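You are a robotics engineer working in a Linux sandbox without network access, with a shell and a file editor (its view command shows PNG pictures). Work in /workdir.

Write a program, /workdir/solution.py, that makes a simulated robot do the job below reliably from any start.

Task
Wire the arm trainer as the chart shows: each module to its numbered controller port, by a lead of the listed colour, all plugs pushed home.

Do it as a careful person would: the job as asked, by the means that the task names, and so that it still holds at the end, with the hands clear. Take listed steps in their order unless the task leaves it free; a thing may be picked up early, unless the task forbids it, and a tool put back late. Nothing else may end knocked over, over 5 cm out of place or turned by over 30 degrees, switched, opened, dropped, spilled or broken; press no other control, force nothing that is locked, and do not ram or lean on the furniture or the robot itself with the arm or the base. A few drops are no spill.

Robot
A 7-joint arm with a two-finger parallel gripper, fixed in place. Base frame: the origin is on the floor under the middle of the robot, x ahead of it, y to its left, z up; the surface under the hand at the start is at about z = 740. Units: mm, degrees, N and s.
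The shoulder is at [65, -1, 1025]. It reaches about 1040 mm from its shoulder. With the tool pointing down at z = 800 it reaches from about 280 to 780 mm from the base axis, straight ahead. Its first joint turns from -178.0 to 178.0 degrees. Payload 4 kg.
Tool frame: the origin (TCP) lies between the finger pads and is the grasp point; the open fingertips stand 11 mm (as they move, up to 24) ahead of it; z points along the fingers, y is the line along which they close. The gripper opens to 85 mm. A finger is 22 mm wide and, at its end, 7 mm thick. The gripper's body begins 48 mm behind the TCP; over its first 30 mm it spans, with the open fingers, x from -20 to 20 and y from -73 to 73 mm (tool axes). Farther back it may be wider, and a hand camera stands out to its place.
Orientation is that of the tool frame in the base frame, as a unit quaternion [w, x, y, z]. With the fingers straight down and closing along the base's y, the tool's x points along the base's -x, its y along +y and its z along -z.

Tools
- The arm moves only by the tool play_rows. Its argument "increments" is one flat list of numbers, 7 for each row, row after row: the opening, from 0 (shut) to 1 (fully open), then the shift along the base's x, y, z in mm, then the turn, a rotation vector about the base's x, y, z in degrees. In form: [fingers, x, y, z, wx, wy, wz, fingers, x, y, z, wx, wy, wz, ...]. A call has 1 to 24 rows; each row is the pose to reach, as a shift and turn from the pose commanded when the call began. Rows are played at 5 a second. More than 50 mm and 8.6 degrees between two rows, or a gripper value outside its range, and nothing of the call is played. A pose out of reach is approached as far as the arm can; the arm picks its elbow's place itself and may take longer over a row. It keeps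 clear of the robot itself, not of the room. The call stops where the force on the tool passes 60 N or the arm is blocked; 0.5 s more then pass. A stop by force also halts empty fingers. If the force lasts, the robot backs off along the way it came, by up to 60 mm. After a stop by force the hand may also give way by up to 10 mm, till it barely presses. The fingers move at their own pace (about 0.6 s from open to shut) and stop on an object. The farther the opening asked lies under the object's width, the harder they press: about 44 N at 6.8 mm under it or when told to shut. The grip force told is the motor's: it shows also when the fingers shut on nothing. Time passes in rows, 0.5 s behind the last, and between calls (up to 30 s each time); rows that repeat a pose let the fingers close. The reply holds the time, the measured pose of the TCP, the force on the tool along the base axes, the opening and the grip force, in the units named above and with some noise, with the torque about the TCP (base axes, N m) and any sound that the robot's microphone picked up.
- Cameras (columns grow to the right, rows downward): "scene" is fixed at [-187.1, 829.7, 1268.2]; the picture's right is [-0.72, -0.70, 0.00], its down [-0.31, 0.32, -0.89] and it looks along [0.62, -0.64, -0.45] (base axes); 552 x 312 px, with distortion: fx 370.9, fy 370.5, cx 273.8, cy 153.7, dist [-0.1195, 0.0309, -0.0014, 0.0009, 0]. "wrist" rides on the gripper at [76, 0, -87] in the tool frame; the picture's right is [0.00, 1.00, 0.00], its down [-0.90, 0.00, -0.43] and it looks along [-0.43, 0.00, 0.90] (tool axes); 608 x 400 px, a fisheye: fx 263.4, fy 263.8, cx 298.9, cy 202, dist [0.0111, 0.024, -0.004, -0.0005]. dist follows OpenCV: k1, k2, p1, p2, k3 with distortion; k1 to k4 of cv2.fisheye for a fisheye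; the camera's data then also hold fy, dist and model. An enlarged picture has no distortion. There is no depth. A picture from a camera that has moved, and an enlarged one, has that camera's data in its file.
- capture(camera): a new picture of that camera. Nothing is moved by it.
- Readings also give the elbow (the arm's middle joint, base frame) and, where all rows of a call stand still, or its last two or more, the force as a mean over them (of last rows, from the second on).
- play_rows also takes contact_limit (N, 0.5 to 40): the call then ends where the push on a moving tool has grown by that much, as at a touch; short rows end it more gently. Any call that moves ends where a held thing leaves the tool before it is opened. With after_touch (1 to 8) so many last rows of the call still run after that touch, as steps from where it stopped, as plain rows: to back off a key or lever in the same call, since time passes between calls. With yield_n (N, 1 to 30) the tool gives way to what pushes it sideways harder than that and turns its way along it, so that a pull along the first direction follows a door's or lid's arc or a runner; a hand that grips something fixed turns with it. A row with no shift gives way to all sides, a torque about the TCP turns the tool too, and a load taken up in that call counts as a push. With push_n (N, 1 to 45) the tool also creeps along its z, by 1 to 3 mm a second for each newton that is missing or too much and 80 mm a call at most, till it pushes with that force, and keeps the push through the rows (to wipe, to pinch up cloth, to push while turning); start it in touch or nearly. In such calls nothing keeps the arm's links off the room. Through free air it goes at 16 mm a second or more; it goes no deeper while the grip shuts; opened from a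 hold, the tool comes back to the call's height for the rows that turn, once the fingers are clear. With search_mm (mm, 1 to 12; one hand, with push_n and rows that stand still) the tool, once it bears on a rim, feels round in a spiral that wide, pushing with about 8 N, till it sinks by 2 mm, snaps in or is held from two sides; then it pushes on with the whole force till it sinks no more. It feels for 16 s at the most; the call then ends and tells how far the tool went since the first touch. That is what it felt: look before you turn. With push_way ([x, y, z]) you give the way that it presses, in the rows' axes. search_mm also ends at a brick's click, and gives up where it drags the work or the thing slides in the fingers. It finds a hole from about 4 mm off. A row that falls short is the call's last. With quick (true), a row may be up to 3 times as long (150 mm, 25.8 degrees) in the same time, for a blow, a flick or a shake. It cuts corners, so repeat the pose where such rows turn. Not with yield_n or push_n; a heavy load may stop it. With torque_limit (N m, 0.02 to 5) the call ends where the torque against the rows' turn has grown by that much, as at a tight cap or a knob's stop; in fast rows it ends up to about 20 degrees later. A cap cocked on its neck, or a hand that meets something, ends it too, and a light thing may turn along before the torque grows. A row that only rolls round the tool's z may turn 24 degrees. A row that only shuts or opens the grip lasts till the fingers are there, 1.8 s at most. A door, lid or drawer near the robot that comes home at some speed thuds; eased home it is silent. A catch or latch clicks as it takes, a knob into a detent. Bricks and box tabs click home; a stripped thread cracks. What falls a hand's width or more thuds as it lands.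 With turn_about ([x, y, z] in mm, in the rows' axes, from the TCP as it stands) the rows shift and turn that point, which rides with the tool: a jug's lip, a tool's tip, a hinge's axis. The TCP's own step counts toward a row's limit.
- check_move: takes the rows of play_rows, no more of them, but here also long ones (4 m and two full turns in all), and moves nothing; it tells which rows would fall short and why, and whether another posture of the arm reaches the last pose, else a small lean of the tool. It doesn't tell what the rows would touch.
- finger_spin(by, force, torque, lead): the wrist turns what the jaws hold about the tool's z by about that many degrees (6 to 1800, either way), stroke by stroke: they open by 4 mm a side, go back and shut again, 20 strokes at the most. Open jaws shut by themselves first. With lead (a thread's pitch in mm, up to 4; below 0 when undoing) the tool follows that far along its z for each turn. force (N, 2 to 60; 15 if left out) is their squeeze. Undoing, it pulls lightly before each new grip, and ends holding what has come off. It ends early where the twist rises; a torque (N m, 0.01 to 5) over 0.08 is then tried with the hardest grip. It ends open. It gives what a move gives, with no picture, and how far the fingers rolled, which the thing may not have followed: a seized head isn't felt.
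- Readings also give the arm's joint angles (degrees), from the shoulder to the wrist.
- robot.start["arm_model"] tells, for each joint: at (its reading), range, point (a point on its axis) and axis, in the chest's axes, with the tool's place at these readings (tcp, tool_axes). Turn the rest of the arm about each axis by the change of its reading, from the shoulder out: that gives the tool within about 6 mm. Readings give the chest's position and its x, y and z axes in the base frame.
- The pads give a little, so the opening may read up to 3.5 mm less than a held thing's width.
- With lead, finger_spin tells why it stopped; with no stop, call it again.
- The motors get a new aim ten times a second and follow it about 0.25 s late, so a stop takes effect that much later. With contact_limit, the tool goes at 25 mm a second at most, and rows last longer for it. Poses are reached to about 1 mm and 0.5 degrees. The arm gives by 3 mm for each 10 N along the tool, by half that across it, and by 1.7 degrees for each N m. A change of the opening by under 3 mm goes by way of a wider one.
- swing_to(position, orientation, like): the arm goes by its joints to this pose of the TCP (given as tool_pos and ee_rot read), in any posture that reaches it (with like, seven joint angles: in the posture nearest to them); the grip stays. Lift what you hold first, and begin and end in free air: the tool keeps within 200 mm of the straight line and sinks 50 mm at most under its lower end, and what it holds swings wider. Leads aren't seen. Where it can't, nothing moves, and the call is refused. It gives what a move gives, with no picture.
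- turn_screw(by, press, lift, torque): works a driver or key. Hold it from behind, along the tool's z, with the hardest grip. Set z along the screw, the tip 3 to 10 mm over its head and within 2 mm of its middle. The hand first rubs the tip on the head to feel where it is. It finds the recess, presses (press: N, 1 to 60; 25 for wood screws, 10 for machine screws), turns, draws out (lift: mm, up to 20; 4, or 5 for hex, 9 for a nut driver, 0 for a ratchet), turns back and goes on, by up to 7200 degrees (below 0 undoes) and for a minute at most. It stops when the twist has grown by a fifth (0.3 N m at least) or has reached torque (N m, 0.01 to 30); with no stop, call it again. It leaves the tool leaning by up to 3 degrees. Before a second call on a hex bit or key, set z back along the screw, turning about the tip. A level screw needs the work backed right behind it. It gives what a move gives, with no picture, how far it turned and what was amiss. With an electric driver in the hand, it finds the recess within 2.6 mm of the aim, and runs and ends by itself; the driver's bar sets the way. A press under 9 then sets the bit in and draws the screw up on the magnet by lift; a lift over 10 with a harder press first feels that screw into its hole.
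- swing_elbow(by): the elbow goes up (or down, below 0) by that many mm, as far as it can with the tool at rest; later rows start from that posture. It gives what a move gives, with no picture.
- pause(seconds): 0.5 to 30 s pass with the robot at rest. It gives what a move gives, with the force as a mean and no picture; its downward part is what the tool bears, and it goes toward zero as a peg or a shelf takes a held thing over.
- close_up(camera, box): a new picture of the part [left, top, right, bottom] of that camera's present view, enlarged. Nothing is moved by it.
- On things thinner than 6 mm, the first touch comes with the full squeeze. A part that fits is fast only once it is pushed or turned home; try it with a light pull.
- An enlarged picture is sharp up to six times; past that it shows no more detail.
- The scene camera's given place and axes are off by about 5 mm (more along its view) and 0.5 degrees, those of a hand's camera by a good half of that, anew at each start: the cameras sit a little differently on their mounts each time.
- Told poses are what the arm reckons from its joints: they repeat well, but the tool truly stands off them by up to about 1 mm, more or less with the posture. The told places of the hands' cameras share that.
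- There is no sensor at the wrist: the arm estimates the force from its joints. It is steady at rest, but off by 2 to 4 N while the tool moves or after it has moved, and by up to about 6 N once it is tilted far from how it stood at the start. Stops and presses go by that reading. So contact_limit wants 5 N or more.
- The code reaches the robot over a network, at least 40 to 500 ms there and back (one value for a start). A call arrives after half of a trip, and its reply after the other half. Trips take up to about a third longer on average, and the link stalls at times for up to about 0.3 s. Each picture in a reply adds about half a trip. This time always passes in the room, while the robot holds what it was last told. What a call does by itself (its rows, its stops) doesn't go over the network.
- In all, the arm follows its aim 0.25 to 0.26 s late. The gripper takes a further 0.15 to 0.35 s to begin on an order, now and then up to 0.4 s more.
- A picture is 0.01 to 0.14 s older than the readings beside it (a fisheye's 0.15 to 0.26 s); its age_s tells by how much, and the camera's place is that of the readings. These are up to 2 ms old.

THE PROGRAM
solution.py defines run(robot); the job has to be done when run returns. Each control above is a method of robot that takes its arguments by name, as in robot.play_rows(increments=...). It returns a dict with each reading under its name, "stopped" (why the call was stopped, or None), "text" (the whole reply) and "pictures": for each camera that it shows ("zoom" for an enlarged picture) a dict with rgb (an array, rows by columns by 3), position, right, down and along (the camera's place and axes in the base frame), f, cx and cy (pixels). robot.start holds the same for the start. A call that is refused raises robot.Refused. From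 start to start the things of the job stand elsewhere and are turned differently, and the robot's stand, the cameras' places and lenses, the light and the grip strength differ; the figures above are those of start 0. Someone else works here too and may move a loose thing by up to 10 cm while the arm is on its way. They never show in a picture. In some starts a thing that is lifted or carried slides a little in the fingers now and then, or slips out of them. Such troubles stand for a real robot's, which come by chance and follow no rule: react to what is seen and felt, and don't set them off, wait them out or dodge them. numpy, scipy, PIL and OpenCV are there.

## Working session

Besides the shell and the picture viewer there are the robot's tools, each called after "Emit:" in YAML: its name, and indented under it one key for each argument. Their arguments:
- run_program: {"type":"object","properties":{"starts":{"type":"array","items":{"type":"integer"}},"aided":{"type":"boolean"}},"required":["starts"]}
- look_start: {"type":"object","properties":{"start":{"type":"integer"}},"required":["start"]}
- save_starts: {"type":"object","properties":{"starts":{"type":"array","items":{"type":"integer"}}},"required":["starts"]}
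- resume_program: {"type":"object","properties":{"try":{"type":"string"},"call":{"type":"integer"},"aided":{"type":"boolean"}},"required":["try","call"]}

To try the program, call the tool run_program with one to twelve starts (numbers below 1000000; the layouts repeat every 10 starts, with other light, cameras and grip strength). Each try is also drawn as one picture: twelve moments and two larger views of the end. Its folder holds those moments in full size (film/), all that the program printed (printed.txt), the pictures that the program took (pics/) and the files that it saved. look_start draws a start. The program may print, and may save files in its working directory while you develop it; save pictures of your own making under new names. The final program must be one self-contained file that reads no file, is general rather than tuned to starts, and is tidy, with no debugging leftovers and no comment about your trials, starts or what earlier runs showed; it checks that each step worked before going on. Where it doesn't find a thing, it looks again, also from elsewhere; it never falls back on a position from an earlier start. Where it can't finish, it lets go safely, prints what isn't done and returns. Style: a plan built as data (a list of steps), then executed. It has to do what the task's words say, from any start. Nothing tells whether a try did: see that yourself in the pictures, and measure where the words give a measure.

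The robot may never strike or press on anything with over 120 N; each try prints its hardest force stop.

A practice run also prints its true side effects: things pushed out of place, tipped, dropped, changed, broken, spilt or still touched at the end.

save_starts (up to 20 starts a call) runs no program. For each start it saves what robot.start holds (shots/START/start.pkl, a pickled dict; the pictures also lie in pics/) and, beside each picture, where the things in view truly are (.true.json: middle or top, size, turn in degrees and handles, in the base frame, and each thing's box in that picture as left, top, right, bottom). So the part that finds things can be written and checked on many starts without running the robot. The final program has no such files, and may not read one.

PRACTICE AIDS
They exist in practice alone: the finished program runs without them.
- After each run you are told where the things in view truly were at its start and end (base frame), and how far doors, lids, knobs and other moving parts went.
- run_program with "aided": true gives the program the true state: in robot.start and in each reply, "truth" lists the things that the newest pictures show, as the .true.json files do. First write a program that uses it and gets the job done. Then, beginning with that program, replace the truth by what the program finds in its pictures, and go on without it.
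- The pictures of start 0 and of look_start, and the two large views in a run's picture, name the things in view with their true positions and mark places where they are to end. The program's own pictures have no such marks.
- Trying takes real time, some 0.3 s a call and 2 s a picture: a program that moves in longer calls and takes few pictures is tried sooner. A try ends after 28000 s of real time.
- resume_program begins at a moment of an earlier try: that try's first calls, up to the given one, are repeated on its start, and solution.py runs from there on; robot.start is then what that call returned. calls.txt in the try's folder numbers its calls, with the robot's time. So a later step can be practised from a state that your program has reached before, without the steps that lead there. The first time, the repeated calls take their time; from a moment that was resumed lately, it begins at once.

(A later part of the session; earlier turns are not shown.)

```bash
cd /workdir && sed -n 331,800p src/d_work.py
```

```text
        then is the tool's next pose; the less the hand turns till then, the better the plug stays put.
        """
        arm, ahead, self.source = self.arm, spot[:3, 0], None
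        dbg("lay at", apply(inv(self.bench.deck), place(spot)), "head", wrap(bearing(spot[:3, 0]) - bearing(self.bench.deck[:3, 0])))  #D
        tip = apply(spot, TIP) - BODY[2] * UP + 12 * ahead
        high = self.bench.solid.at(np.linspace(tip_now, tip, 60)[:, None] + raster((-12, 13, -13, 12), 6).reshape(-1, 3)).max() + 45
        high += 45 * (high > self.bench.deck[2, 3] + 45 + PLUG_HEIGHT - 1)       # cables arch over seated plugs
        axes = np.concatenate([[arm.pose[:3, :3], then[:3, :3]],
                               attitude(*grid(np.arange(0, 360, 10), (-35, -15, 0, 15, 30, 45, 60)).T)])
        slack, lifted = self.handiest(np.array([self.hanging(axes, point) for point in (
            tip_now - 45 * UP, [*tip_now[:2], high])]), arm.pose)
        arm.move(slack)
        arm.move(lifted, least=10)
        above = tip + 12 * (ahead + UP)
        over, low, leaning, laid = self.handiest(np.array([*(self.hanging(axes, point) for point in (
            [*above[:2], high], above, tip - 18 * ahead - 14 * UP)), self.drawing(axes, spot)]), then)
        dbg("lay turn", norm(turn_between(laid, then)), "high", high)  #D
        arm.glide(over)
        arm.move(low, least=6)
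        arm.move(leaning, laid, least=7)
        self.tether = place(spot)
        self.used.append((place(spot), False))

    def put_down(self, spot):
        """Puts the held plug down at the spot."""
        tool = spot @ inv(self.grip)
        dbg("put at", apply(inv(self.bench.deck), place(spot)), "head", wrap(bearing(spot[:3, 0]) - bearing(self.bench.deck[:3, 0])))  #D
        self.travel(shifted(tool, 14 * UP), 50)
        self.arm.feel(-13 * UP, step=4)
        self.arm.fingers(min((45, 35, AJAR), key=lambda opening: self.crowding(tool, opening) // 15))
        self.grip = None
        self.used.append((place(spot), True))
        self.rise_clear()

    # ------------------------------------------------------------------------ plugging in

    def over(self, point, side, height):
        """The tool's pose that holds the plug upright with its tip so high over a point."""
        return standing(point + height * UP, side) @ inv(self.grip)

    def side_costs(self, socket, grip):
        """The cost of bringing a plug in this grip to a socket, with the hand on each of the sides."""
        seated = standing(self.bench.socket(socket) - PIN * UP, SIDES) @ inv(grip)
        return np.maximum(self.burden(seated), self.arm.strain(shifted(seated, 80 * UP))) + self.snagging(seated)

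    def best_side(self, socket, other_end, failed=()):
        """The bearing from which the hand best brings the held plug to a socket, and its cost.

        The cable leaves on the far side, which should be toward its other end.
        """
        astray = abs(wrap(SIDES - bearing(self.bench.socket(socket) - other_end)[..., None]))
        cost = (self.side_costs(socket, self.grip) + (astray / 30) ** 2 + 0.5 * np.clip(astray - 100, 0, 40)
                + sum(40 * np.exp(-(wrap(SIDES - side) / 30) ** 2) for side in failed))
        return SIDES[cost.argmin(-1)], cost.min(-1)

    def arch_to(self, goal):
        """Takes the held plug to above a pose, all the way so high that its lead stays clear of the others."""
        poses = self.arm.path(self.arm.pose, goal)
        boots = apply(poses @ self.grip, BOOT) - self.tether - PLUG_HEIGHT * UP
        span = norm(boots[:, :2], axis=1)
        leash = np.clip(max(span[0], span[-1] + 15), 170, 205)
        rise = np.sqrt(np.maximum(leash ** 2 - span ** 2, 55 ** 2)) - boots[:, 2]
        poses = shifted(poses, np.maximum(rise, 30 - self.clearance(poses))[:, None] * UP)
        start = self.arm.pose
        try:
            self.arm.move(*poses, contact_limit=15)
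        except Trouble:
            passed = norm(place(poses) - place(self.arm.pose), axis=1).argmin()
            self.arm.move(*poses[:passed][::-1], start)
            raise

    def depth(self, hole):
        return hole[2] - apply(self.arm.pose @ self.grip, TIP)[2]

    def sweep_clear(self, view, hole, side):
        """Pushes a cable that lies at the hole aside with the pin; tells whether there was one."""
        points = hole + 2 * UP + raster((-10, 10, -10, 10), 0.5)
        covered = points[self.cable_at(view, self.arm.pose @ self.grip, points) & (level_distance(points, hole) < 10)]
        if len(covered) < 40:
            return False
        middle, before = covered.mean(0), self.arm.pose
        away = np.linalg.svd(covered - middle, full_matrices=False)[2][1]
        away *= np.sign(away @ (middle - hole) + 1e-6)
        start = hole + away * (away @ (middle - hole) - 8)
        dbg("SWEEP", len(covered), euler("Z", side).T @ (middle - hole), euler("Z", side).T @ away)  #D
        self.arm.move(self.over(start, side, 14), self.over(start, side, 5))
        self.arm.feel(-3.7 * UP)
        self.arm.feel(hole + 24 * away - start, step=4, limit=5)
        self.arm.feel(-8 * away, step=4, limit=8)
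        self.arm.move(shifted(self.arm.pose, 13 * UP), before)
        return True

    def sight_hole(self, view, hole):
        """Where the hole is as this picture has it, if its ring shows."""
        sunk = hole - RING_DEPTH * UP
        for ring in find_rings(view, frame(origin=sunk), (-18, 18, -18, 18), 0.6)[:1]:
            ray = unit(ring - place(view.pose))
            dbg("ring", (ring - sunk), "ray", ring + ray * (ray @ (sunk - ring)) - sunk)  #D
            return hole + (ring + ray * (ray @ (sunk - ring)) - sunk) * [1, 1, 0]
        dbg("NO RING")  #D
        return hole

    def way_in(self, hole, side, tried):
        """Where the pin is best brought down: at the hole, or beside it if a cable hangs there.

        From above, the plug would trap such a cable under its shoulder; from the side it pushes it away.
        """
        radius, angle = grid((0, 12, 18, 24), range(0, 360, 30)).T
        points = hole + radius[:, None] * heading(angle)
        gaps = self.bench.top.sample(points[:, None] + np.outer(range(0, 61, 5), UP), self.cable_gaps).min(1)
        burden = self.burden(self.over(points, side, 3.5))
        cost = (radius / 3 + 2 * np.maximum(13 - gaps, 0) + np.maximum(burden - burden[0], 0) / 2
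                + UNFIT * (self.bench.solid.gap(points + (PIN + 3) * UP) < 11)
                + sum(25 * np.exp(-(level_distance(points, point) / 15) ** 2) for point in tried))
        dbg("way in", euler("Z", side).T @ (points[cost.argmin()] - hole), "gap", gaps[0], gaps[cost.argmin()], "burden", burden[0], burden[cost.argmin()])  #D
        return points[cost.argmin()]

    def insert(self, socket, side):
        """Puts the held plug into a socket, from another side if need be, and takes the hand away."""
        failed = []
        while not self.seat(socket, side):
            failed.append(side)
            side, cost = self.best_side(socket, self.tether, failed)
            if len(failed) > 2 or cost >= UNFIT:
                raise Trouble("the plug doesn't go in")
            self.lift()
            self.arch_to(self.over(self.bench.socket(socket), side, 14))
        self.rise_clear()

    def seat(self, socket, side):
        """Aims the pin at the hole, and round it if it misses, pushes and lets go; tells whether the plug is home."""
        arm, hole = self.arm, self.bench.socket(socket)
        offsets = [0 * AHEAD, *(2.1 * heading(np.array([180, -120, 60, 120, -60, 0])))]
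        ways, blocked = [], 0       # times in a row that something was in the way
        dbg("insert", socket, SOCKETS[socket], "side", wrap(side - bearing(self.bench.deck[:3, 0])), "cost", self.side_costs(socket, self.grip)[side // 10], "snag", self.snagging(self.over(hole, side, -PIN)[None]))  #D
        for _ in range(9):
            if blocked or not ways:
                ways.append(self.way_in(hole, side, ways))
                self.travel(self.over(ways[-1], side, 14), 45)
            else:
                arm.move(self.over(ways[-1], side, 5), self.over(ways[-1], side, 14))
            view = self.photo_of_held(hole)
            if blocked and self.sweep_clear(view, hole, side):
                view = self.photo_of_held(hole)
            self.check_grip(view, 0.7)
            if self.burden(self.over(hole, side, -PIN)) >= UNFIT:
                break
            aim = self.sight_hole(view, hole) + euler("Z", side) @ (offsets[0] + 0.5 * AHEAD)
            arm.move(self.over(ways[-1] + aim - hole, side, 3.5), self.over(aim, side, 3.5))
            arm.feel(-15 * UP, step=1.5)
            if 1.7 < self.depth(hole) < 4.5:        # on the hole's rim, from which the pin may slide in
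                dbg("rim", self.depth(hole))  #D
                arm.feel(-9 * UP, step=1.5, limit=11)
            entered = self.depth(hole) > 4.5
            blocked = blocked + 1 if entered or self.depth(hole) < -1.5 else 0
            dbg("depth", self.depth(hole), "offset", tuple((offsets[0] + 0.5 * AHEAD)[:2].round(1).tolist()), "off", euler("Z", side).T @ (apply(arm.pose @ self.grip, TIP) - aim))  #D
            if entered and self.push_home(hole) and self.leave(socket, side):
                return True
            self.draw_out(hole)
            offsets = offsets if blocked else offsets[1:]
            if not offsets or blocked > 2:
                break
        return False

    def push_home(self, hole):
        """Pushes the entered plug in as far as it goes; tells whether it snapped in."""
        aimed, snapped = self.depth(hole), False
        for target in (PIN + 9, PIN + 15):          # the arm gives way, so these set the force
            snapped |= "snap" in self.arm.nudge((aimed - target) * UP, 4)["text"]
            aimed = target
            dbg("push", snapped, self.depth(hole), self.arm.reply["force"])  #D
            if not PIN - 6 < self.depth(hole) < PIN + 4:
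                break
        self.arm.nudge((aimed - self.depth(hole)) * UP, 2)
        dbg("relaxed", self.depth(hole))  #D
        if not snapped and self.depth(hole) > PIN - 0.5:
            self.draw_out(hole)
            raise Trouble("the socket isn't where it was")
        return snapped

    def leave(self, socket, side):
        """Lets go of the pushed plug and has a look at it; tells whether it is home, and else grips it again."""
        arm, bench = self.arm, self.bench
        hole, tool = bench.socket(socket), arm.pose
        home, rise = standing(hole - PIN * UP, side), PIN - self.depth(hole)
        self.grip = None
        arm.fingers(AJAR)
        arm.feel(-45 * tool[:3, 2], step=5, limit=5)
        view = arm.photo(hole + grid((-26, 26), (-26, 26), (-14, 45)))
        pose, agreement = Clues(view, bench.gains, place(home)).fit(
            shifted(home, UP), self.colour, np.diag([0.7, 0.7, 1.5]), (5, 1, 1), effort=30)
        dbg("height", socket, pose[2, 3] - home[2, 3], agreement, "felt", rise)  #D
        if agreement > 0.75:
            rise = pose[2, 3] - home[2, 3]
        self.rises[socket].append(rise)
        self.tools[socket], pose = inv(bench.deck) @ shifted(np.array([tool, home]), max(rise, 0) * UP)
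        bench.seated[socket] = bench.plugged[socket] = Plug(self.colour, pose)
        if self.is_home(socket) or len(self.rises[socket]) > 5:
            return True
        dbg("PROUD", socket)  #D
        self.take_hold(socket)
        return False

    def is_home(self, socket):
        """Whether the plug in a socket was seen to be all the way in; a doubt that repeats counts for less."""
        rises = self.rises[socket]
        return socket in self.bench.seated and rises[-1] < 0.5 + 0.25 * min(len(rises), 4)

    def take_hold(self, socket):
        """Grips a seated plug as it was put in; the open hand stands behind that pose."""
        arm, bench = self.arm, self.bench
        tool, plug = bench.deck @ self.tools[socket], bench.seated[socket]
        arm.move(shifted(tool, -25 * tool[:3, 2]))
        if arm.feel(place(tool) - place(arm.pose), step=4):
            raise Trouble("the fingers landed on something")
        self.close_on(plug.colour, bench.deck @ plug.pose)
        del bench.seated[socket], bench.plugged[socket]

    def draw_out(self, hole):
        """Draws the held plug straight up till its pin is free."""
        for _ in range(3):
            if self.depth(hole) > -3:
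                self.arm.feel((self.depth(hole) + 6) * UP, step=3, limit=25)
        if self.depth(hole) > -1:
            raise Trouble("the plug sticks in the socket")

    def unplug(self, socket):
        """Takes a seated plug out again and lifts it a little."""
        tool = self.bench.deck @ self.tools[socket]
        dbg("UNPLUG", socket)  #D
        self.arm.asked = AJAR
        self.travel(shifted(tool, -45 * tool[:3, 2]), 90)
        self.take_hold(socket)
        self.tether = self.bench.socket(socket)
        self.draw_out(self.tether)
        self.bench.map_relief()
        self.lift()
        self.check_grip(self.photo_of_held(), 1.5)

    # ------------------------------------------------------------------------ one lead

    def open_sockets(self, step):
        return [socket for socket in step.sockets if socket not in self.bench.seated]

    def loose_ends(self, step):
        """The loose plugs of this step's lead; each plug belongs to the lead that was last nearest."""
        plugs = [plug for plug in self.bench.loose if plug.colour == step.colour]
        wanted = [(other, k) for other in self.ends if other.colour == step.colour
                  for k in range(len(self.open_sockets(other)))]
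        doubt = np.reshape([np.sqrt(level_distance(place(plug.pose), self.ends[other][k]))
                            + 60 * max(0, 0.85 - plug.agreement) for other, k in wanted for plug in plugs],
                           (len(wanted), len(plugs)))
        found = []
        for row, column in zip(*linear_sum_assignment(doubt)):
            other, k = wanted[row]
            self.ends[other][k] = place(plugs[column].pose)
            found += [plugs[column]] * (other == step)
        return found

    def weigh_grips(self, step):
        """Works out how much worse than the best each grip from behind will do at the step's sockets."""
        grips = squared(inv(GRASPS.tool[GRASPS.upright]))[:, None]
        costs = np.min([self.side_costs(socket, grips).min(-1) for socket in self.open_sockets(step)], 0)
        self.prospects = np.zeros(len(GRASPS.cost))
        self.prospects[GRASPS.upright] = np.minimum(0.7 * (costs - costs.min()), 70)

    def advance(self, step, afresh):
        """Does the next thing for a lead: seats one of its plugs, or lays it where that can be done.

        afresh: a plug that is already seated is taken out, to lift the lead from where it can't be got at.
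        """
        bench = self.bench
        anchor = next((socket for socket in step.sockets if socket in bench.seated), None)
        lead = self.loose_ends(step)
        self.map_room(lead)
        self.weigh_grips(step)
        lead.sort(key=self.grasp_cost)
        if anchor is not None and (afresh or lead and self.grasp_cost(lead[0]) >= UNFIT):
            self.unplug(anchor)
            anchor, upright, mates = None, True, lead
        elif lead:
            mates = lead[1:]
            self.tether = place(lead[-1].pose) if anchor is None else bench.socket(anchor)
            upright = self.pick(lead[0])
        else:
            raise Trouble(f"no {step.colour} plug is to be seen")
        if anchor is not None:
            self.finish(step, upright)
        else:
            tip = apply(mates[0].pose, 0.6 * TIP) if mates else self.tether
            if not (upright and self.begin(step, tip)):
                self.lay_out(step, tip)

    def begin(self, step, tip):
        """Lays the free plug within reach of a socket and seats the held one there, if that can be done."""
        options, points = [], place(self.spots)
        for first, second in (step.sockets, step.sockets[::-1]):
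            hole = self.bench.socket(first)
            sides, seating = self.best_side(first, points)
            # A cable that has to bend round from the far side draws the laid plug toward the socket.
            drag = np.clip(abs(wrap(sides - bearing(hole - points))) - 45, 0, 90)
            dragged = shifted(self.spots, drag[:, None] * unit(hole - points))
            index, cost = self.best_spot(self.tether_costs(hole) + 0.7 * seating + drag / 10
                                         + np.minimum(self.want_of_room(dragged, 38), 60) * np.minimum(drag / 20, 1),
                                         by_hand=False)
            later = min(self.best_side(second, hole)[1], 200)
            dbg("option", SOCKETS[first], "spot", apply(inv(self.bench.deck), points[index]), cost, "side", wrap(sides[index] - bearing(self.bench.deck[:3, 0])), "drag", drag[index], "seating", seating[index], later)  #D
            if seating[index] < UNFIT:
                options.append((cost + 0.7 * later, first, self.spots[index], sides[index]))
        if not options:
            return False
        _, socket, spot, side = min(options, key=lambda option: option[0])
        self.ends[step][:] = place(spot), self.bench.socket(socket)
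        self.lay(tip, spot, self.over(self.bench.socket(socket), side, 0))
        self.insert(socket, side)
        return True

    def finish(self, step, upright):
        """Seats the lead's second plug, or else puts it where it can be gripped for that."""
        socket, = self.open_sockets(step)
        side, cost = self.best_side(socket, self.tether)
        if upright and cost < UNFIT:
            self.ends[step][0] = self.bench.socket(socket)
            self.arch_to(self.over(self.bench.socket(socket), side, 14))
            self.insert(socket, side)
        else:
            self.ends[step][0] = place(self.set_aside())

    def set_aside(self):
        """Puts the held plug down where it is best gripped anew, and tells where that is."""
        spot = self.spots[self.best_spot(0.5 * self.tether_costs(self.tether), by_hand=True)[0]]
        self.arch_to(spot @ inv(self.grip))
        self.put_down(spot)
        return spot

    def lay_out(self, step, tip):
        """Lays the whole lead down so that the held plug can be gripped anew from behind."""
        head, tail = self.find_lane()
        self.ends[step][:] = place(tail), place(head)
        self.lay(tip, tail, head @ inv(self.grip))
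        self.put_down(head)

    def let_go(self):
        """Frees the hand after trouble and raises it; a plug that it holds is put down first."""
        arm = self.arm
        if self.grip is not None and arm.holds():
            try:
                if arm.feel(30 * UP, step=5, limit=10):
                    raise Trouble("the lead is caught")
                if self.source is None:
                    self.set_aside()
                else:
                    self.put_down(self.source)
            except Trouble as trouble:
                dbg("TROUBLE in letting go", trouble)  #D
                for _ in range(4):
                    drop = self.clearance(arm.pose)
                    if drop < 12 or arm.feel(min(drop - 8, 110) * -UP, step=5):
                        break
        self.grip = None
        arm.fingers(AJAR)
        self.rise_clear()

    def connect(self, step):
        """Works at a step till both of its plugs are seen to sit, or it has gone wrong too often."""
        self.used, stalled, deck = [], 0, self.bench.deck
        for _ in range(12):
            left = self.open_sockets(step)
            dbg_round(self)  #D
            if not left or self.patience <= 0:
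                return
            self.patience -= 1
            caught = stalled and level_distance(place(self.bench.deck), place(deck)) > 12      # it dragged the trainer
            deck = self.bench.deck
            try:
                self.advance(step, afresh=caught or stalled % 5 == 4)
                self.bench.look()
            except Trouble as trouble:
                dbg_trouble(self, trouble)  #D
                with suppress(Trouble):
                    self.let_go()
                with suppress(Trouble):
                    self.bench.look((0, 0, -130, 130)[stalled % 4])
            stalled = stalled + 1 if self.open_sockets(step) == left else 0


# ---------------------------------------------------------------------------- the plan

Step = namedtuple("Step", "title colour sockets ends")
Lead = namedtuple("Lead", "awkwardness colour ends points")


def find_leads(bench):
    """The leads on the mat; first those with a plug that is easily gripped from behind as it lies."""
    plugs, leads = sorted(bench.loose, key=lambda plug: -plug.agreement), []
    while plugs and plugs[0].agreement > 0.78:
        first = plugs.pop(0)
        gaps = [norm(place(plug.pose) - place(first.pose)) if plug.colour == first.colour else np.inf for plug in plugs]
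        poses = np.array([first.pose, (plugs.pop(np.argmin(gaps)) if min(gaps, default=np.inf) < CABLE else first).pose])
        awkwardness = min((bench.arm.strain(poses[:, None] @ GRASPS.tool) + GRASPS.cost).min() / 30, 1)
        leads.append(Lead(awkwardness, first.colour, tuple(map(tuple, place(poses))),
                          apply(inv(bench.deck) @ poses, np.outer(range(-150, 30, 20), AHEAD)).reshape(-1, 3)))
    return sorted(leads, key=lambda lead: lead.awkwardness)


def make_plan(bench, wiring):
    """One step for each row of the chart, with a lead for it, in an order that leaves room for the later ones."""
    leads = find_leads(bench)
    unseen = Counter(colour for colour, *_ in wiring) - Counter(lead.colour for lead in leads)
    leads += [Lead(1, colour, (tuple(place(bench.deck)),) * 2, np.zeros((1, 3))) for colour in unseen.elements()]
    ends = SOCKETS[[sockets for _, *sockets in wiring]]

    # A lead hinders a later one by lying over its sockets, or by taking up the controller's top,
    # where the spare plug of a connection far from the mat has to be laid.
    runs = np.linspace(ends[:, 0], ends[:, 1], 30, axis=1)
    gaps = norm(runs[:, None, :, None] - ends[None, :, None], axis=-1).min((2, 3))
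    inner = np.clip((PLATE[1] - abs(ends[..., 0]).max(1) - 100) / 100, 0, 1)
    hindrance = np.exp(-(gaps / 25) ** 2) + inner

    # Other spare plugs are laid on the mat, where leads must have made room.
    spots = (ends[:, :, None] + 230 * heading(np.arange(0, 360, 5))).reshape(len(ends), -1, 3)
    on_mat = (abs(abs(spots[..., 0]) - 345) < 65) & (abs(spots[..., 1]) < MAT[3] - 30)
    room = [np.array([cdist(points[usable], lead.points).min(1) for lead in leads])
            for points, usable in zip(spots, on_mat)]

    @lru_cache(None)
    def order(rows, left):
        """The least cost of doing these rows with the leads that are left, and the pairs of both in turn."""
        options = []
        for row in rows:
            lead = min(k for k in left if leads[k].colour == wiring[row][0])
            cramped = 1 - min(room[row][list(left - {lead})].min(0, initial=70).max(initial=0) / 70, 1)
            cost, rest = order(rows - {row}, left - {lead})
            cost += hindrance[row, list(rows - {row})].sum() + 4.5 * cramped + 0.1 * len(rows) * leads[lead].awkwardness
            options.append((cost, ((row, lead), *rest)))
        return min(options, default=(0, ()))

    return [Step(f"row {row + 1} of the chart ({leads[k].colour} lead)", leads[k].colour, wiring[row][1:], leads[k].ends)
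            for row, k in order(frozenset(range(len(wiring))), frozenset(range(len(leads))))[1]]


def run(robot):
    arm = Arm(robot)
    try:
        bench = Bench(arm)
        wiring = bench.read_wiring()
        bench.look()
    except Trouble as trouble:
        print(f"Not done: nothing is wired, since {trouble}.")
        return
    plan = make_plan(bench, wiring)
    wirer = Wirer(arm, bench, plan)
    for step in 3 * plan:           # what failed, or came loose later, is taken up again
        if wirer.open_sockets(step): dbg("STEP", step.title, SOCKETS[list(step.sockets)], apply(inv(bench.deck), step.ends).round())  #D
        wirer.connect(step)
    for step in plan:
        if wirer.open_sockets(step):
            print(f"Not done: {step.title}.")
        elif not all(map(wirer.is_home, step.sockets)):
            print(f"Not done: a plug of {step.title} isn't all the way in.")
```

```bash
cd /workdir && cat src/c_survey.py
```

```text
# ---------------------------------------------------------------------------- the survey

# The sockets in the deck's frame, whose origin is the middle of the controller's top.
SOCKETS = np.vstack([grid((-76, -38, 0, 38, 76), (-21, 21), (0,)),
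                     grid((-135, -25, 85, 195), (-107, 123), (0,)), grid((-135, 195), (8,), (0,))])
PORTS, MODULES = np.split(np.arange(len(SOCKETS)), 2)


def find_mat(pictures):
    """The rough frame of the trainer's deck, from the blue mat; its y points away from the robot."""
    points = raster((-1200, 1200, -1200, 1200), 10) + (TABLE_Z + 15) * UP
    blue = 0
    for view in map(View.of, pictures):
        red, green, tint = cv2.split(cv2.GaussianBlur(view.rgb * white_balance(view.rgb), (0, 0), 1))
        mask = (tint - red > 0.13 * (tint + 15)) & (tint > 1.03 * green) & (tint > 35)
        blue = np.maximum(blue, view.sample(points, mask.astype(np.float32)))
    fits = []
    for angle in range(0, 180, 2):
        x, y, _ = abs(raster((-550, 551, -551, 550), 10) @ euler("Z", angle)).transpose(2, 0, 1)
        shape = 1.5 * ((x < MAT[1]) & (y < MAT[3])) - 0.5 * ((x < MAT[1] + 40) & (y < MAT[3] + 40))
        score = cv2.filter2D(blue, -1, shape.astype(np.float32), borderType=cv2.BORDER_CONSTANT)
        fits.append((score.max() / (shape > 0).sum(), angle, score.argmax()))
    share, angle, index = max(fits)
    if share < 0.25:
        return None
    centre = points.reshape(-1, 3)[index] + 25 * UP
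    return frame(euler("Z", angle if heading(angle + 90) @ centre > 0 else angle - 180), centre)


def search_mat(arm):
    """Finds the mat in the first pictures, or else by looking round."""
    deck = find_mat(arm.robot.start["pictures"].values())
    pictures = []
    for side in (60, 20, -20, -60):
        if deck is not None:
            break
        arm.move(frame(attitude(side, 25), 450 * heading(side) + (TABLE_Z + 380) * UP))
        pictures += arm.call("capture", camera="wrist")["pictures"].values()
        deck = find_mat(pictures)
    if deck is None:
        raise Trouble("the trainer's mat is nowhere to be seen")
    return deck


def calibrate(views, deck, doubt):
    """The camera's true mount and the deck's frame, from the sockets that several views show.

    doubt is how far the deck's height may be off.
    """
    sights = [(view, ring) for view in views for ring in find_rings(view, deck, (-280, 280, -200, 200), 0.72)]
    if len(sights) < 30:
        return None
    rings, votes = np.array([ring for _, ring in sights]), []
    for angle in range(-10, 11):
        shifts = (apply(inv(deck), rings)[:, None] - SOCKETS @ euler("Z", angle).T).reshape(-1, 3)
        support = np.exp(-(cdist(shifts, shifts) / 8) ** 2).sum(1)
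        votes.append((support.max(), angle, *shifts[support.argmax()]))
    _, angle, *shift = max(votes)
    deck = deck @ frame(euler("Z", angle), shift)
    gaps = cdist(rings, apply(deck, SOCKETS))
    sure = gaps.min(1) < 15
    sockets = SOCKETS[gaps.argmin(1)[sure]] - RING_DEPTH * UP
    to_camera = np.array([inv(view.pose) for view, _ in sights])[sure]
    seen = apply(to_camera, rings[sure, None])[:, 0]

    def unpack(x):
        return frame(turn(x[3:6]), x[:3]), deck @ frame(euler("Z", x[9]), (x[7], x[8], doubt * x[6]))

    def residuals(x):
        mount, true_deck = unpack(x)
        local = apply(inv(mount) @ to_camera @ true_deck, sockets[:, None])[:, 0]
        errors = local[:, :2] - seen[:, :2] / seen[:, 2:] * local[:, 2:]
        return np.concatenate([errors.ravel() / 0.3, x[:3] / 3, x[3:6] / 0.4, x[6:7]])

    fit = least_squares(residuals, np.zeros(10), loss="soft_l1")
    dbg("calibrate", len(sights), int(sure.sum()), len(np.unique(sockets, axis=0)), "rms", 0.3 * fit.fun[:-7].std(), "mount", fit.x[:3], fit.x[3:6], "deck", place(unpack(fit.x)[1]), bearing(unpack(fit.x)[1][:3, 0]))  #D
    return unpack(fit.x) if len(np.unique(sockets, axis=0)) >= 17 and np.median(abs(fit.fun)) < 4 else None


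def lettering(shade):
    """The writing in a strip (bright on dark), cut out and brought to a standard size."""
    shade = cv2.normalize(shade.astype(np.float32), None, 0, 255, cv2.NORM_MINMAX).astype(np.uint8)
    _, ink = cv2.threshold(shade, 0, 1, cv2.THRESH_OTSU)
    letters = [part for part in blobs(ink) if np.ptp(part[:, 1]) > 0.18 * len(ink)
               and part.min() > 0 and (part.max(0) < np.array(ink.shape[::-1]) - 1).all()]
    if not letters:
        raise Trouble("some writing can't be read")
    x, y, width, height = cv2.boundingRect(np.vstack(letters).astype(np.int32))
    cut = cv2.resize(shade[y:y + height, x:x + width].astype(np.float32), (96, 24), interpolation=cv2.INTER_AREA)
    cut = cv2.GaussianBlur(cut, (0, 0), 1.2)
    return (cut - cut.mean()).ravel() / norm(cut - cut.mean())


def pair_up(written, printed):
    """For each piece of writing on the chart, the index of the same one on the trainer."""
    likeness = np.array(written) @ np.array(printed).T
    rows, matches = linear_sum_assignment(-likeness)
    dbg("likeness", likeness[rows, matches], "next", np.sort(likeness, 1)[:, -2])  #D
    if np.sort(likeness[rows, matches])[1] < 0.35:      # the last one is told by being left over
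        raise Trouble("the chart's writing doesn't match the trainer's")
    return matches


def chart_bars(view, gains, count):
    """The chart's coloured bars from top to bottom, as (colour, left end, right end)."""
    balanced = cv2.GaussianBlur(view.rgb * white_balance(view.rgb), (0, 0), 0.7)
    pale, bright = balanced.min(2), balanced.max(2)
    paper = morph(pale, cv2.MORPH_DILATE, 6) > 0.7 * np.percentile(pale, 90)
    masks = colour_masks(view.rgb, gains)
    bars = []
    coloured = ((bright - pale > 0.24 * (bright + 25)) & paper).astype(np.uint8)
    for part in blobs(cv2.morphologyEx(coloured, cv2.MORPH_CLOSE, np.ones((1, 15)))):     # letters may cut a bar
        shares = {colour: mask[part[:, 1], part[:, 0]].mean() for colour, mask in masks.items()}
        if len(part) < 80 or max(shares.values()) < 0.3:
            continue
        along, across = np.linalg.svd(part - part.mean(0), full_matrices=False)[2]
        reach = part @ along * np.sign(along[0])
        if 3 < np.ptp(reach) / (np.ptp(part @ across) + 1) < 14:
            ends = part[reach < reach.min() + 2].mean(0), part[reach > reach.max() - 2].mean(0)
            bars.append((len(part), max(shares, key=shares.get), *ends))
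    if len(bars) < count:
        raise Trouble("the chart isn't fully in view")
    bars = sorted(bars, key=lambda bar: -bar[0])[:count]
    return sorted((bar[1:] for bar in bars), key=lambda bar: bar[1][1] + bar[2][1])


def chart_layout(bars):
    """Maps the chart (a bar runs from x = 0 to 1; y counts rows) to pixels."""
    ends = np.array([end for bar in bars for end in bar[1:]])
    sheet = grid(range(len(bars)), (0, 1))[:, ::-1]
    warp, agree = cv2.findHomography(sheet, ends, cv2.RANSAC, 0.04 * norm(ends[1] - ends[0]))
    if warp is None or not agree.reshape(-1, 2).any(1).all() or agree.sum() < len(ends) - 3:
        raise Trouble("the chart's rows aren't made out")

    def to_pixels(points):
        return cv2.perspectiveTransform(np.array(points, np.float32, ndmin=3), warp)

    return to_pixels


def read_chart(arm, deck, gains, count):
    """The chart's rows as (colour, lettering of the number, lettering of the name)."""
    wide = arm.photo(apply(deck, grid((-330, 330), (200, 440), (0,)).tolist() + [[0, 400, 260]]))
    extent = chart_layout(chart_bars(wide, gains, count))(grid((-0.4, 2.2), (-0.8, count - 0.2)))[0]
    rays = np.column_stack([(extent - wide.centre) / wide.focal, np.ones(4)])
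    view = arm.photo(apply(wide.pose, 500 * rays))
    bars = chart_bars(view, gains, count)
    to_pixels = chart_layout(bars)

    def strip(left, right, row):
        points = np.dstack(np.meshgrid(np.arange(left, right, 0.003), row + np.linspace(-0.46, 0.46, 48)))
        return lettering(255 - cv2.remap(view.rgb.max(2), to_pixels(points), None, cv2.INTER_LINEAR,
                                         borderMode=cv2.BORDER_REPLICATE))

    return [(bar[0], strip(-0.27, -0.02, row), strip(1.015, 2.04, row)) for row, bar in enumerate(bars)]


@lru_cache(None)
def hand_parts(opening):
    """Points on the parts of the hand, in the tool frame; with each part the gap that is tight, and an ample one."""
    half, sides = opening / 2, np.array([[-1], [1]])

    def both(x, y, z):
        return grid(x, (sides * y).ravel(), z)

    tips = both((-PAD, 0, PAD), (BODY[1] + 2, half + 1, half + 7), (FINGERTIP,))
    fingers = [both((-PAD, PAD), (BODY[1] + 2, half + 7), (12, 0, -10)), both((-PAD, PAD), (half + 14,), (14, 2, -12))]
    links = [both((-19.5, 19.5), (8, 16, half + 13), (-15, -27, -42, -60)), both((-14, 14), (34, 44), (-25,)),
             both((-14, 14), (56,), (-45,)), both((-14, 14), (68,), (-68,))]
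    rest = [heading(np.arange(0, 360, 30.0)) * radius + z * UP
            for radius, z in ((40, -78), (40, -105), (44, -140), (48, -190), (52, -250), (55, -310))]
    rest += [grid((-54,), (-16, 0, 16), (-83, -102, -122)), both((68, 87), (13,), (-82,)),
             both((95,), (13,), (-102,)), both((75,), (15, 45), (-145, -170))]
    return (tips, -1.5, 0.5), (np.vstack(fingers), -1.5, 3.5), (np.vstack(links), -3, 7), (np.vstack(rest), 4, 18)


class Relief:
    """How high things stand on the table, as a map from above."""

    STEP, HALF = 2.0, 760

    def __init__(self, centre):
        self.corner = centre[:2] - self.HALF
        self.heights = np.full((int(2 * self.HALF / self.STEP),) * 2, TABLE_Z, np.float32)

    def cells(self, points):
        return np.clip(np.rint((points[..., :2] - self.corner) / self.STEP).astype(int), 0, len(self.heights) - 1)

    def add(self, pose, box, top):
        """Puts a block on the map, given in the frame of a pose."""
        outline = apply(pose, corners(box, top))
        block = cv2.fillConvexPoly(np.zeros(self.heights.shape, np.uint8), self.cells(outline), 1) > 0
        self.heights[block] = np.maximum(self.heights[block], outline[:, 2].max())

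    def at(self, points, image=None):
        cells = self.cells(points)
        return (self.heights if image is None else image)[cells[..., 1], cells[..., 0]]

    @cached_property
    def layers(self):
        """The heights that occur; and for each, how far the cells lie outside what is at least so high."""
        def within(mask):
            return self.STEP * np.minimum(cv2.distanceTransform(mask.astype(np.uint8), cv2.DIST_L2, 5), self.HALF)

        levels = np.unique(self.heights)
        return levels, np.dstack([within(self.heights < level) - within(self.heights >= level) for level in levels])

    def gap(self, points):
        """How far points are from the nearest thing on the finished map; below 0 within it."""
        levels, outside = self.layers
        aside, above = self.at(points, outside), points[..., 2:].astype(np.float32) - levels
        return (np.sqrt(np.maximum(aside, 0) ** 2 + np.maximum(above, 0) ** 2)
                + np.minimum(np.maximum(aside, above), 0)).min(-1)


Plug = namedtuple("Plug", "colour pose strand agreement", defaults=(0, 1))


class Bench:
    """What is known of the trainer and the leads; `look` brings it up to date."""

    def __init__(self, arm):
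        self.arm = arm
        arm.fingers(AJAR)
        self.home = search_mat(arm)                     # the deck's frame as it stood at first
        views = self.view_sockets()
        arm.mount, self.home = calibrate(views, self.home, 20)
        self.touch_deck()
        arm.mount, self.home = calibrate(views, self.home, 0) or (arm.mount, self.home)
        self.deck = self.home
        self.plugged = {}                               # socket: the plug that was put in, posed in the deck's frame
        self.seated = {}                                # those of them that are seen to be there
        self.gains = self.marks = None

    def view_sockets(self):
        """Pictures of the trainer with the hand turned different ways, enough to calibrate by."""
        views = []
        for along, side in ((-70, 160), (-70, 20), (130, 20), (130, 130), (30, 140), (30, 40), (-70, 90)):
            side += bearing(self.home[:3, 0])
            self.arm.move(self.arm.aimed(apply(self.home, along * AHEAD) - 80 * heading(side), 300, side, 25))
            views.append(self.arm.photo(apply(self.home, corners((along - 130, along + 130, -150, 165)))))
            if len(views) >= 4 and calibrate(views, self.home, 20):
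                return views
        raise Trouble("the trainer's sockets aren't found")

    def touch_deck(self):
        """Feels the deck's height with the fingertips, between the rows of ports."""
        above = frame(attitude(bearing(self.home[:3, 0]) + 165, 0), place(self.home) + (FINGERTIP + 18) * UP)
        self.arm.move(shifted(above, 60 * UP), above)
        if self.arm.feel(-36 * UP, step=1.5):
            dbg("felt", self.arm.pose[2, 3] - FINGERTIP - self.home[2, 3], place(self.arm.pose))  #D
            self.home = shifted(self.home, (self.arm.pose[2, 3] - FINGERTIP - self.home[2, 3]) * UP)
        self.arm.move(shifted(above, 60 * UP))

    def socket(self, index):
        return apply(self.deck, SOCKETS[index])

    def read_wiring(self):
        """The chart's rows as (colour, port's socket, module's socket)."""
        for across in (0, -120, 120):
            try:
                self.look(across)
                names = [self.printed(socket, MODULE_LABEL) for socket in MODULES]
                numbers = [self.printed(socket, (-16, 16, 9, 28) if SOCKETS[socket, 1] > 0
                                        else (-16, 16, -28, -9)) for socket in PORTS]
                self.arm.move(self.arm.aimed(apply(self.home, [across, 190, 0]), 460,
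                                             bearing(self.home[:3, 1]), 58))
                colours, chart_numbers, chart_names = zip(*read_chart(self.arm, self.home, self.gains, len(names)))
                return list(zip(colours, PORTS[pair_up(chart_numbers, numbers)],
                                MODULES[pair_up(chart_names, names)]))
            except Trouble as trouble:
                dbg("chart", trouble)  #D
                reason = trouble
        raise reason

    def printed(self, socket, box):
        return lettering(self.top.sample(apply(self.deck, SOCKETS[socket] + raster(box, 0.3))).min(2))

    def look(self, across=0.0):
        """Looks down on it all, from the middle or from farther along the mat."""
        side = bearing(self.home[:3, 1])
        axes = attitude(side, 16)
        eye = apply(self.home, [across, -70, 420 - DECK])
        self.arm.move(frame(axes, eye - axes @ place(self.arm.camera_in_tool)))
        self.arm.unwind()
        self.top = self.top_view()
        if self.gains is None:
            self.gains = white_balance(self.top.sample(apply(self.deck, raster(PLATE, 1))))
        self.masks = colour_masks(self.top.rgb, self.gains)
        self.follow_trainer()
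        dbg_seated(self)  #D
        self.seated = {socket: plug for socket, plug in self.plugged.items() if self.still_seated(socket)}
        self.map_relief()
        self.find_plugs()
        dbg_top(self)  #D

    def still_seated(self, socket):
        """Whether a plug's colour shows over its socket, and the socket's ring doesn't; or neither is in view."""
        plug = self.plugged[socket]
        mask = self.masks[plug.colour]
        body = self.top.cover(np.zeros_like(mask), self.deck @ plug.pose, BODY - 1, 1) > 0
        dbg2("seated", socket, mask[body].mean())  #D
        if not self.top.rgb[body].any(1).all():
            return socket in self.seated
        return mask[body].mean() > 0.1 and not find_rings(
            self.top, self.deck @ frame(origin=SOCKETS[socket]), (-13, 13, -13, 13), 0.75)

    def top_view(self):
        """Three enlarged pictures, put together as one that looks straight down."""
        views = [self.arm.photo(apply(self.home, corners((left, left + 400, -200, 215), -DECK)))
                 for left in (-560, 160, -200)]
        pose = frame(self.home[:3, :3] @ euler("X", 180), place(views[0].pose))
        (x, y, height), step = apply(inv(self.home), place(pose)) + DECK * UP, 0.7
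        top = View(np.zeros((int(560 / step), int(1240 / step), 3), np.uint8), pose, [height / step] * 2,
                   ((620 + x) / step, (290 - y) / step))
        quad = apply(self.home, corners(PLATE))
        for view in views:
            warp = cv2.getPerspectiveTransform(*[v.project(quad).astype(np.float32) for v in (view, top)])
            cv2.warpPerspective(view.rgb, warp, top.rgb.shape[1::-1], top.rgb, borderMode=cv2.BORDER_TRANSPARENT)
        return top

    def follow_trainer(self):
        """Finds the deck anew by the marks that are printed on it."""
        points = apply(self.deck, raster((-340, 340, -270, 270), 0.6))
        features, traits = cv2.SIFT_create(3000).detectAndCompute(self.top.sample(points).min(2), None)
        found = apply(self.deck, [(0.6 * f.pt[0] - 340, 270 - 0.6 * f.pt[1], 0) for f in features])
        if self.marks is None:
            local = apply(inv(self.deck), found)
            left, right, near, far = MODULE_LABEL
            offset = local[:, None] - SOCKETS[MODULES]
            flat = ((abs(local[:, 0]) < CONTROLLER[1] - 5) & (abs(local[:, 1]) < CONTROLLER[3] - 3)
                    | ((offset[..., 0] > left) & (offset[..., 0] < right)
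                       & (offset[..., 1] > near) & (offset[..., 1] < far)).any(1))
            self.marks = local[flat, :2], traits[flat]
        pairs = [(a.queryIdx, a.trainIdx) for a, b in cv2.BFMatcher().knnMatch(self.marks[1], traits, k=2)
                 if a.distance < 0.85 * b.distance]
        if len(pairs) < 12:
            raise Trouble("the trainer isn't made out")
        before, now = self.marks[0][[a for a, _ in pairs]], found[[b for _, b in pairs], :2]
        motion, agree = cv2.estimateAffinePartial2D(before, now, ransacReprojThreshold=1.2)
        if motion is None or agree.sum() < 12:
            raise Trouble("the trainer isn't made out")
        before, now = before[agree[:, 0] > 0].mean(0), now[agree[:, 0] > 0].mean(0)
        axes = euler("Z", bearing(motion[:, 0]))
        self.deck = frame(axes, [*(now - axes[:2, :2] @ before), self.deck[2, 3]])
        dbg("deck", apply(inv(self.home), place(self.deck)), round(float(bearing(self.deck[:3, 0]) - bearing(self.home[:3, 0])), 2), "marks", int(agree.sum()))  #D

    def map_relief(self):
        """Maps what a plug can lie on (ground) and what the hand has to keep off (solid)."""
        self.ground = Relief(place(self.home))
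        self.ground.add(self.home, MAT, -DECK)
        self.ground.add(self.deck, PLATE, 8 - DECK)
        self.ground.add(self.deck, CONTROLLER, 0)
        modules = [self.deck @ frame(origin=SOCKETS[socket]) for socket in MODULES]
        for module in modules:
            self.ground.add(module, MODULE, 0)
        self.solid = deepcopy(self.ground)
        for module in modules:
            self.solid.add(module, MODULE_PART, 23)
        for socket in self.seated:
            for half, top in ((6.5, 2 * BODY[0]), (3, PLUG_HEIGHT)):       # body and boot
                self.solid.add(self.deck @ frame(origin=SOCKETS[socket]), (-half, half) * 2, top)
        for rise in range(0, 400, 50):                  # the chart leans back behind the mat
            self.solid.add(self.home, (-340, 340, 205 + rise / 4, 700), rise + 20)
        self.solid.add(self.home, (MAT[1] + 15, 740, -60, 500), 40)     # things may lie beside it

    def lying_at(self, pixel):
        """Where the middle of a plug is that lies on the ground and shows at this pixel."""
        points = self.top.on_level(pixel, np.arange(self.deck[2, 3] + BODY[2], TABLE_Z, -0.5))
        return points[np.argmax(points[:, 2] - BODY[2] <= self.ground.at(points) + 0.01)]

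    def find_plugs(self):
        """Finds the loose plugs, and for each the strand of cable that it belongs to."""
        self.loose, self.strands = [], {}
        clues, scale = Clues(self.top, self.gains, place(self.home)), self.top.scale(place(self.home))
        cover = self.top.cover
        for colour, mask in self.masks.items():
            joined, found = mask.copy(), []
            thickness = cv2.distanceTransform(morph(mask, cv2.MORPH_CLOSE, 0.8 * scale), cv2.DIST_L2, 5) / scale
            for socket, plug in self.seated.items():
                if plug.colour == colour:
                    cover(thickness, self.deck @ plug.pose, BODY + 2, 0)
            while thickness.max() > 3.4:            # thicker than cable
                pixel = np.unravel_index(thickness.argmax(), thickness.shape)[::-1]
                start = frame(origin=self.lying_at(pixel))
                rough, _ = clues.fit(start, colour, np.diag([5, 5, 0]), (0, 0, 180), effort=20)
                pose, agreement = max((clues.fit(guess, colour, np.diag([2, 2, 0]), (15, 10, 10), effort=15)
                                       for guess in (rough, rough @ REVERSED)), key=lambda fit: fit[1])
                dbg2("blob", colour, apply(inv(self.home), place(pose)), bearing(pose[:3, 0]), agreement, thickness.max())  #D
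                cover(thickness, start, (7, 7, 0), 0)
                on_part = self.solid.at(place(pose)) > self.ground.at(place(pose))      # parts have colours too
                if agreement > 0.6 + 0.28 * on_part and all(norm(place(pose) - place(p)) > 10 for p, _ in found):
                    middle = self.lying_at(self.top.project(place(pose)))
                    found.append((frame(euler("Z", bearing(pose[:3, 0])), middle), agreement))
                    cover(thickness, pose, BODY + 1, 0)
                    cover(joined, pose, (25, 1, 0), 1)
            self.strands[colour] = cv2.connectedComponents(morph(joined, cv2.MORPH_DILATE, 3 * scale))[1]
            self.loose += [Plug(colour, pose, self.strand_at(colour, place(pose)), agreement)
                           for pose, agreement in found]

    def strand_at(self, colour, point):
        strands = self.strands[colour]
        x, y = np.clip(np.rint(self.top.project(point)).astype(int), 0, np.array(strands.shape[::-1]) - 1)
        return strands[y, x]
```

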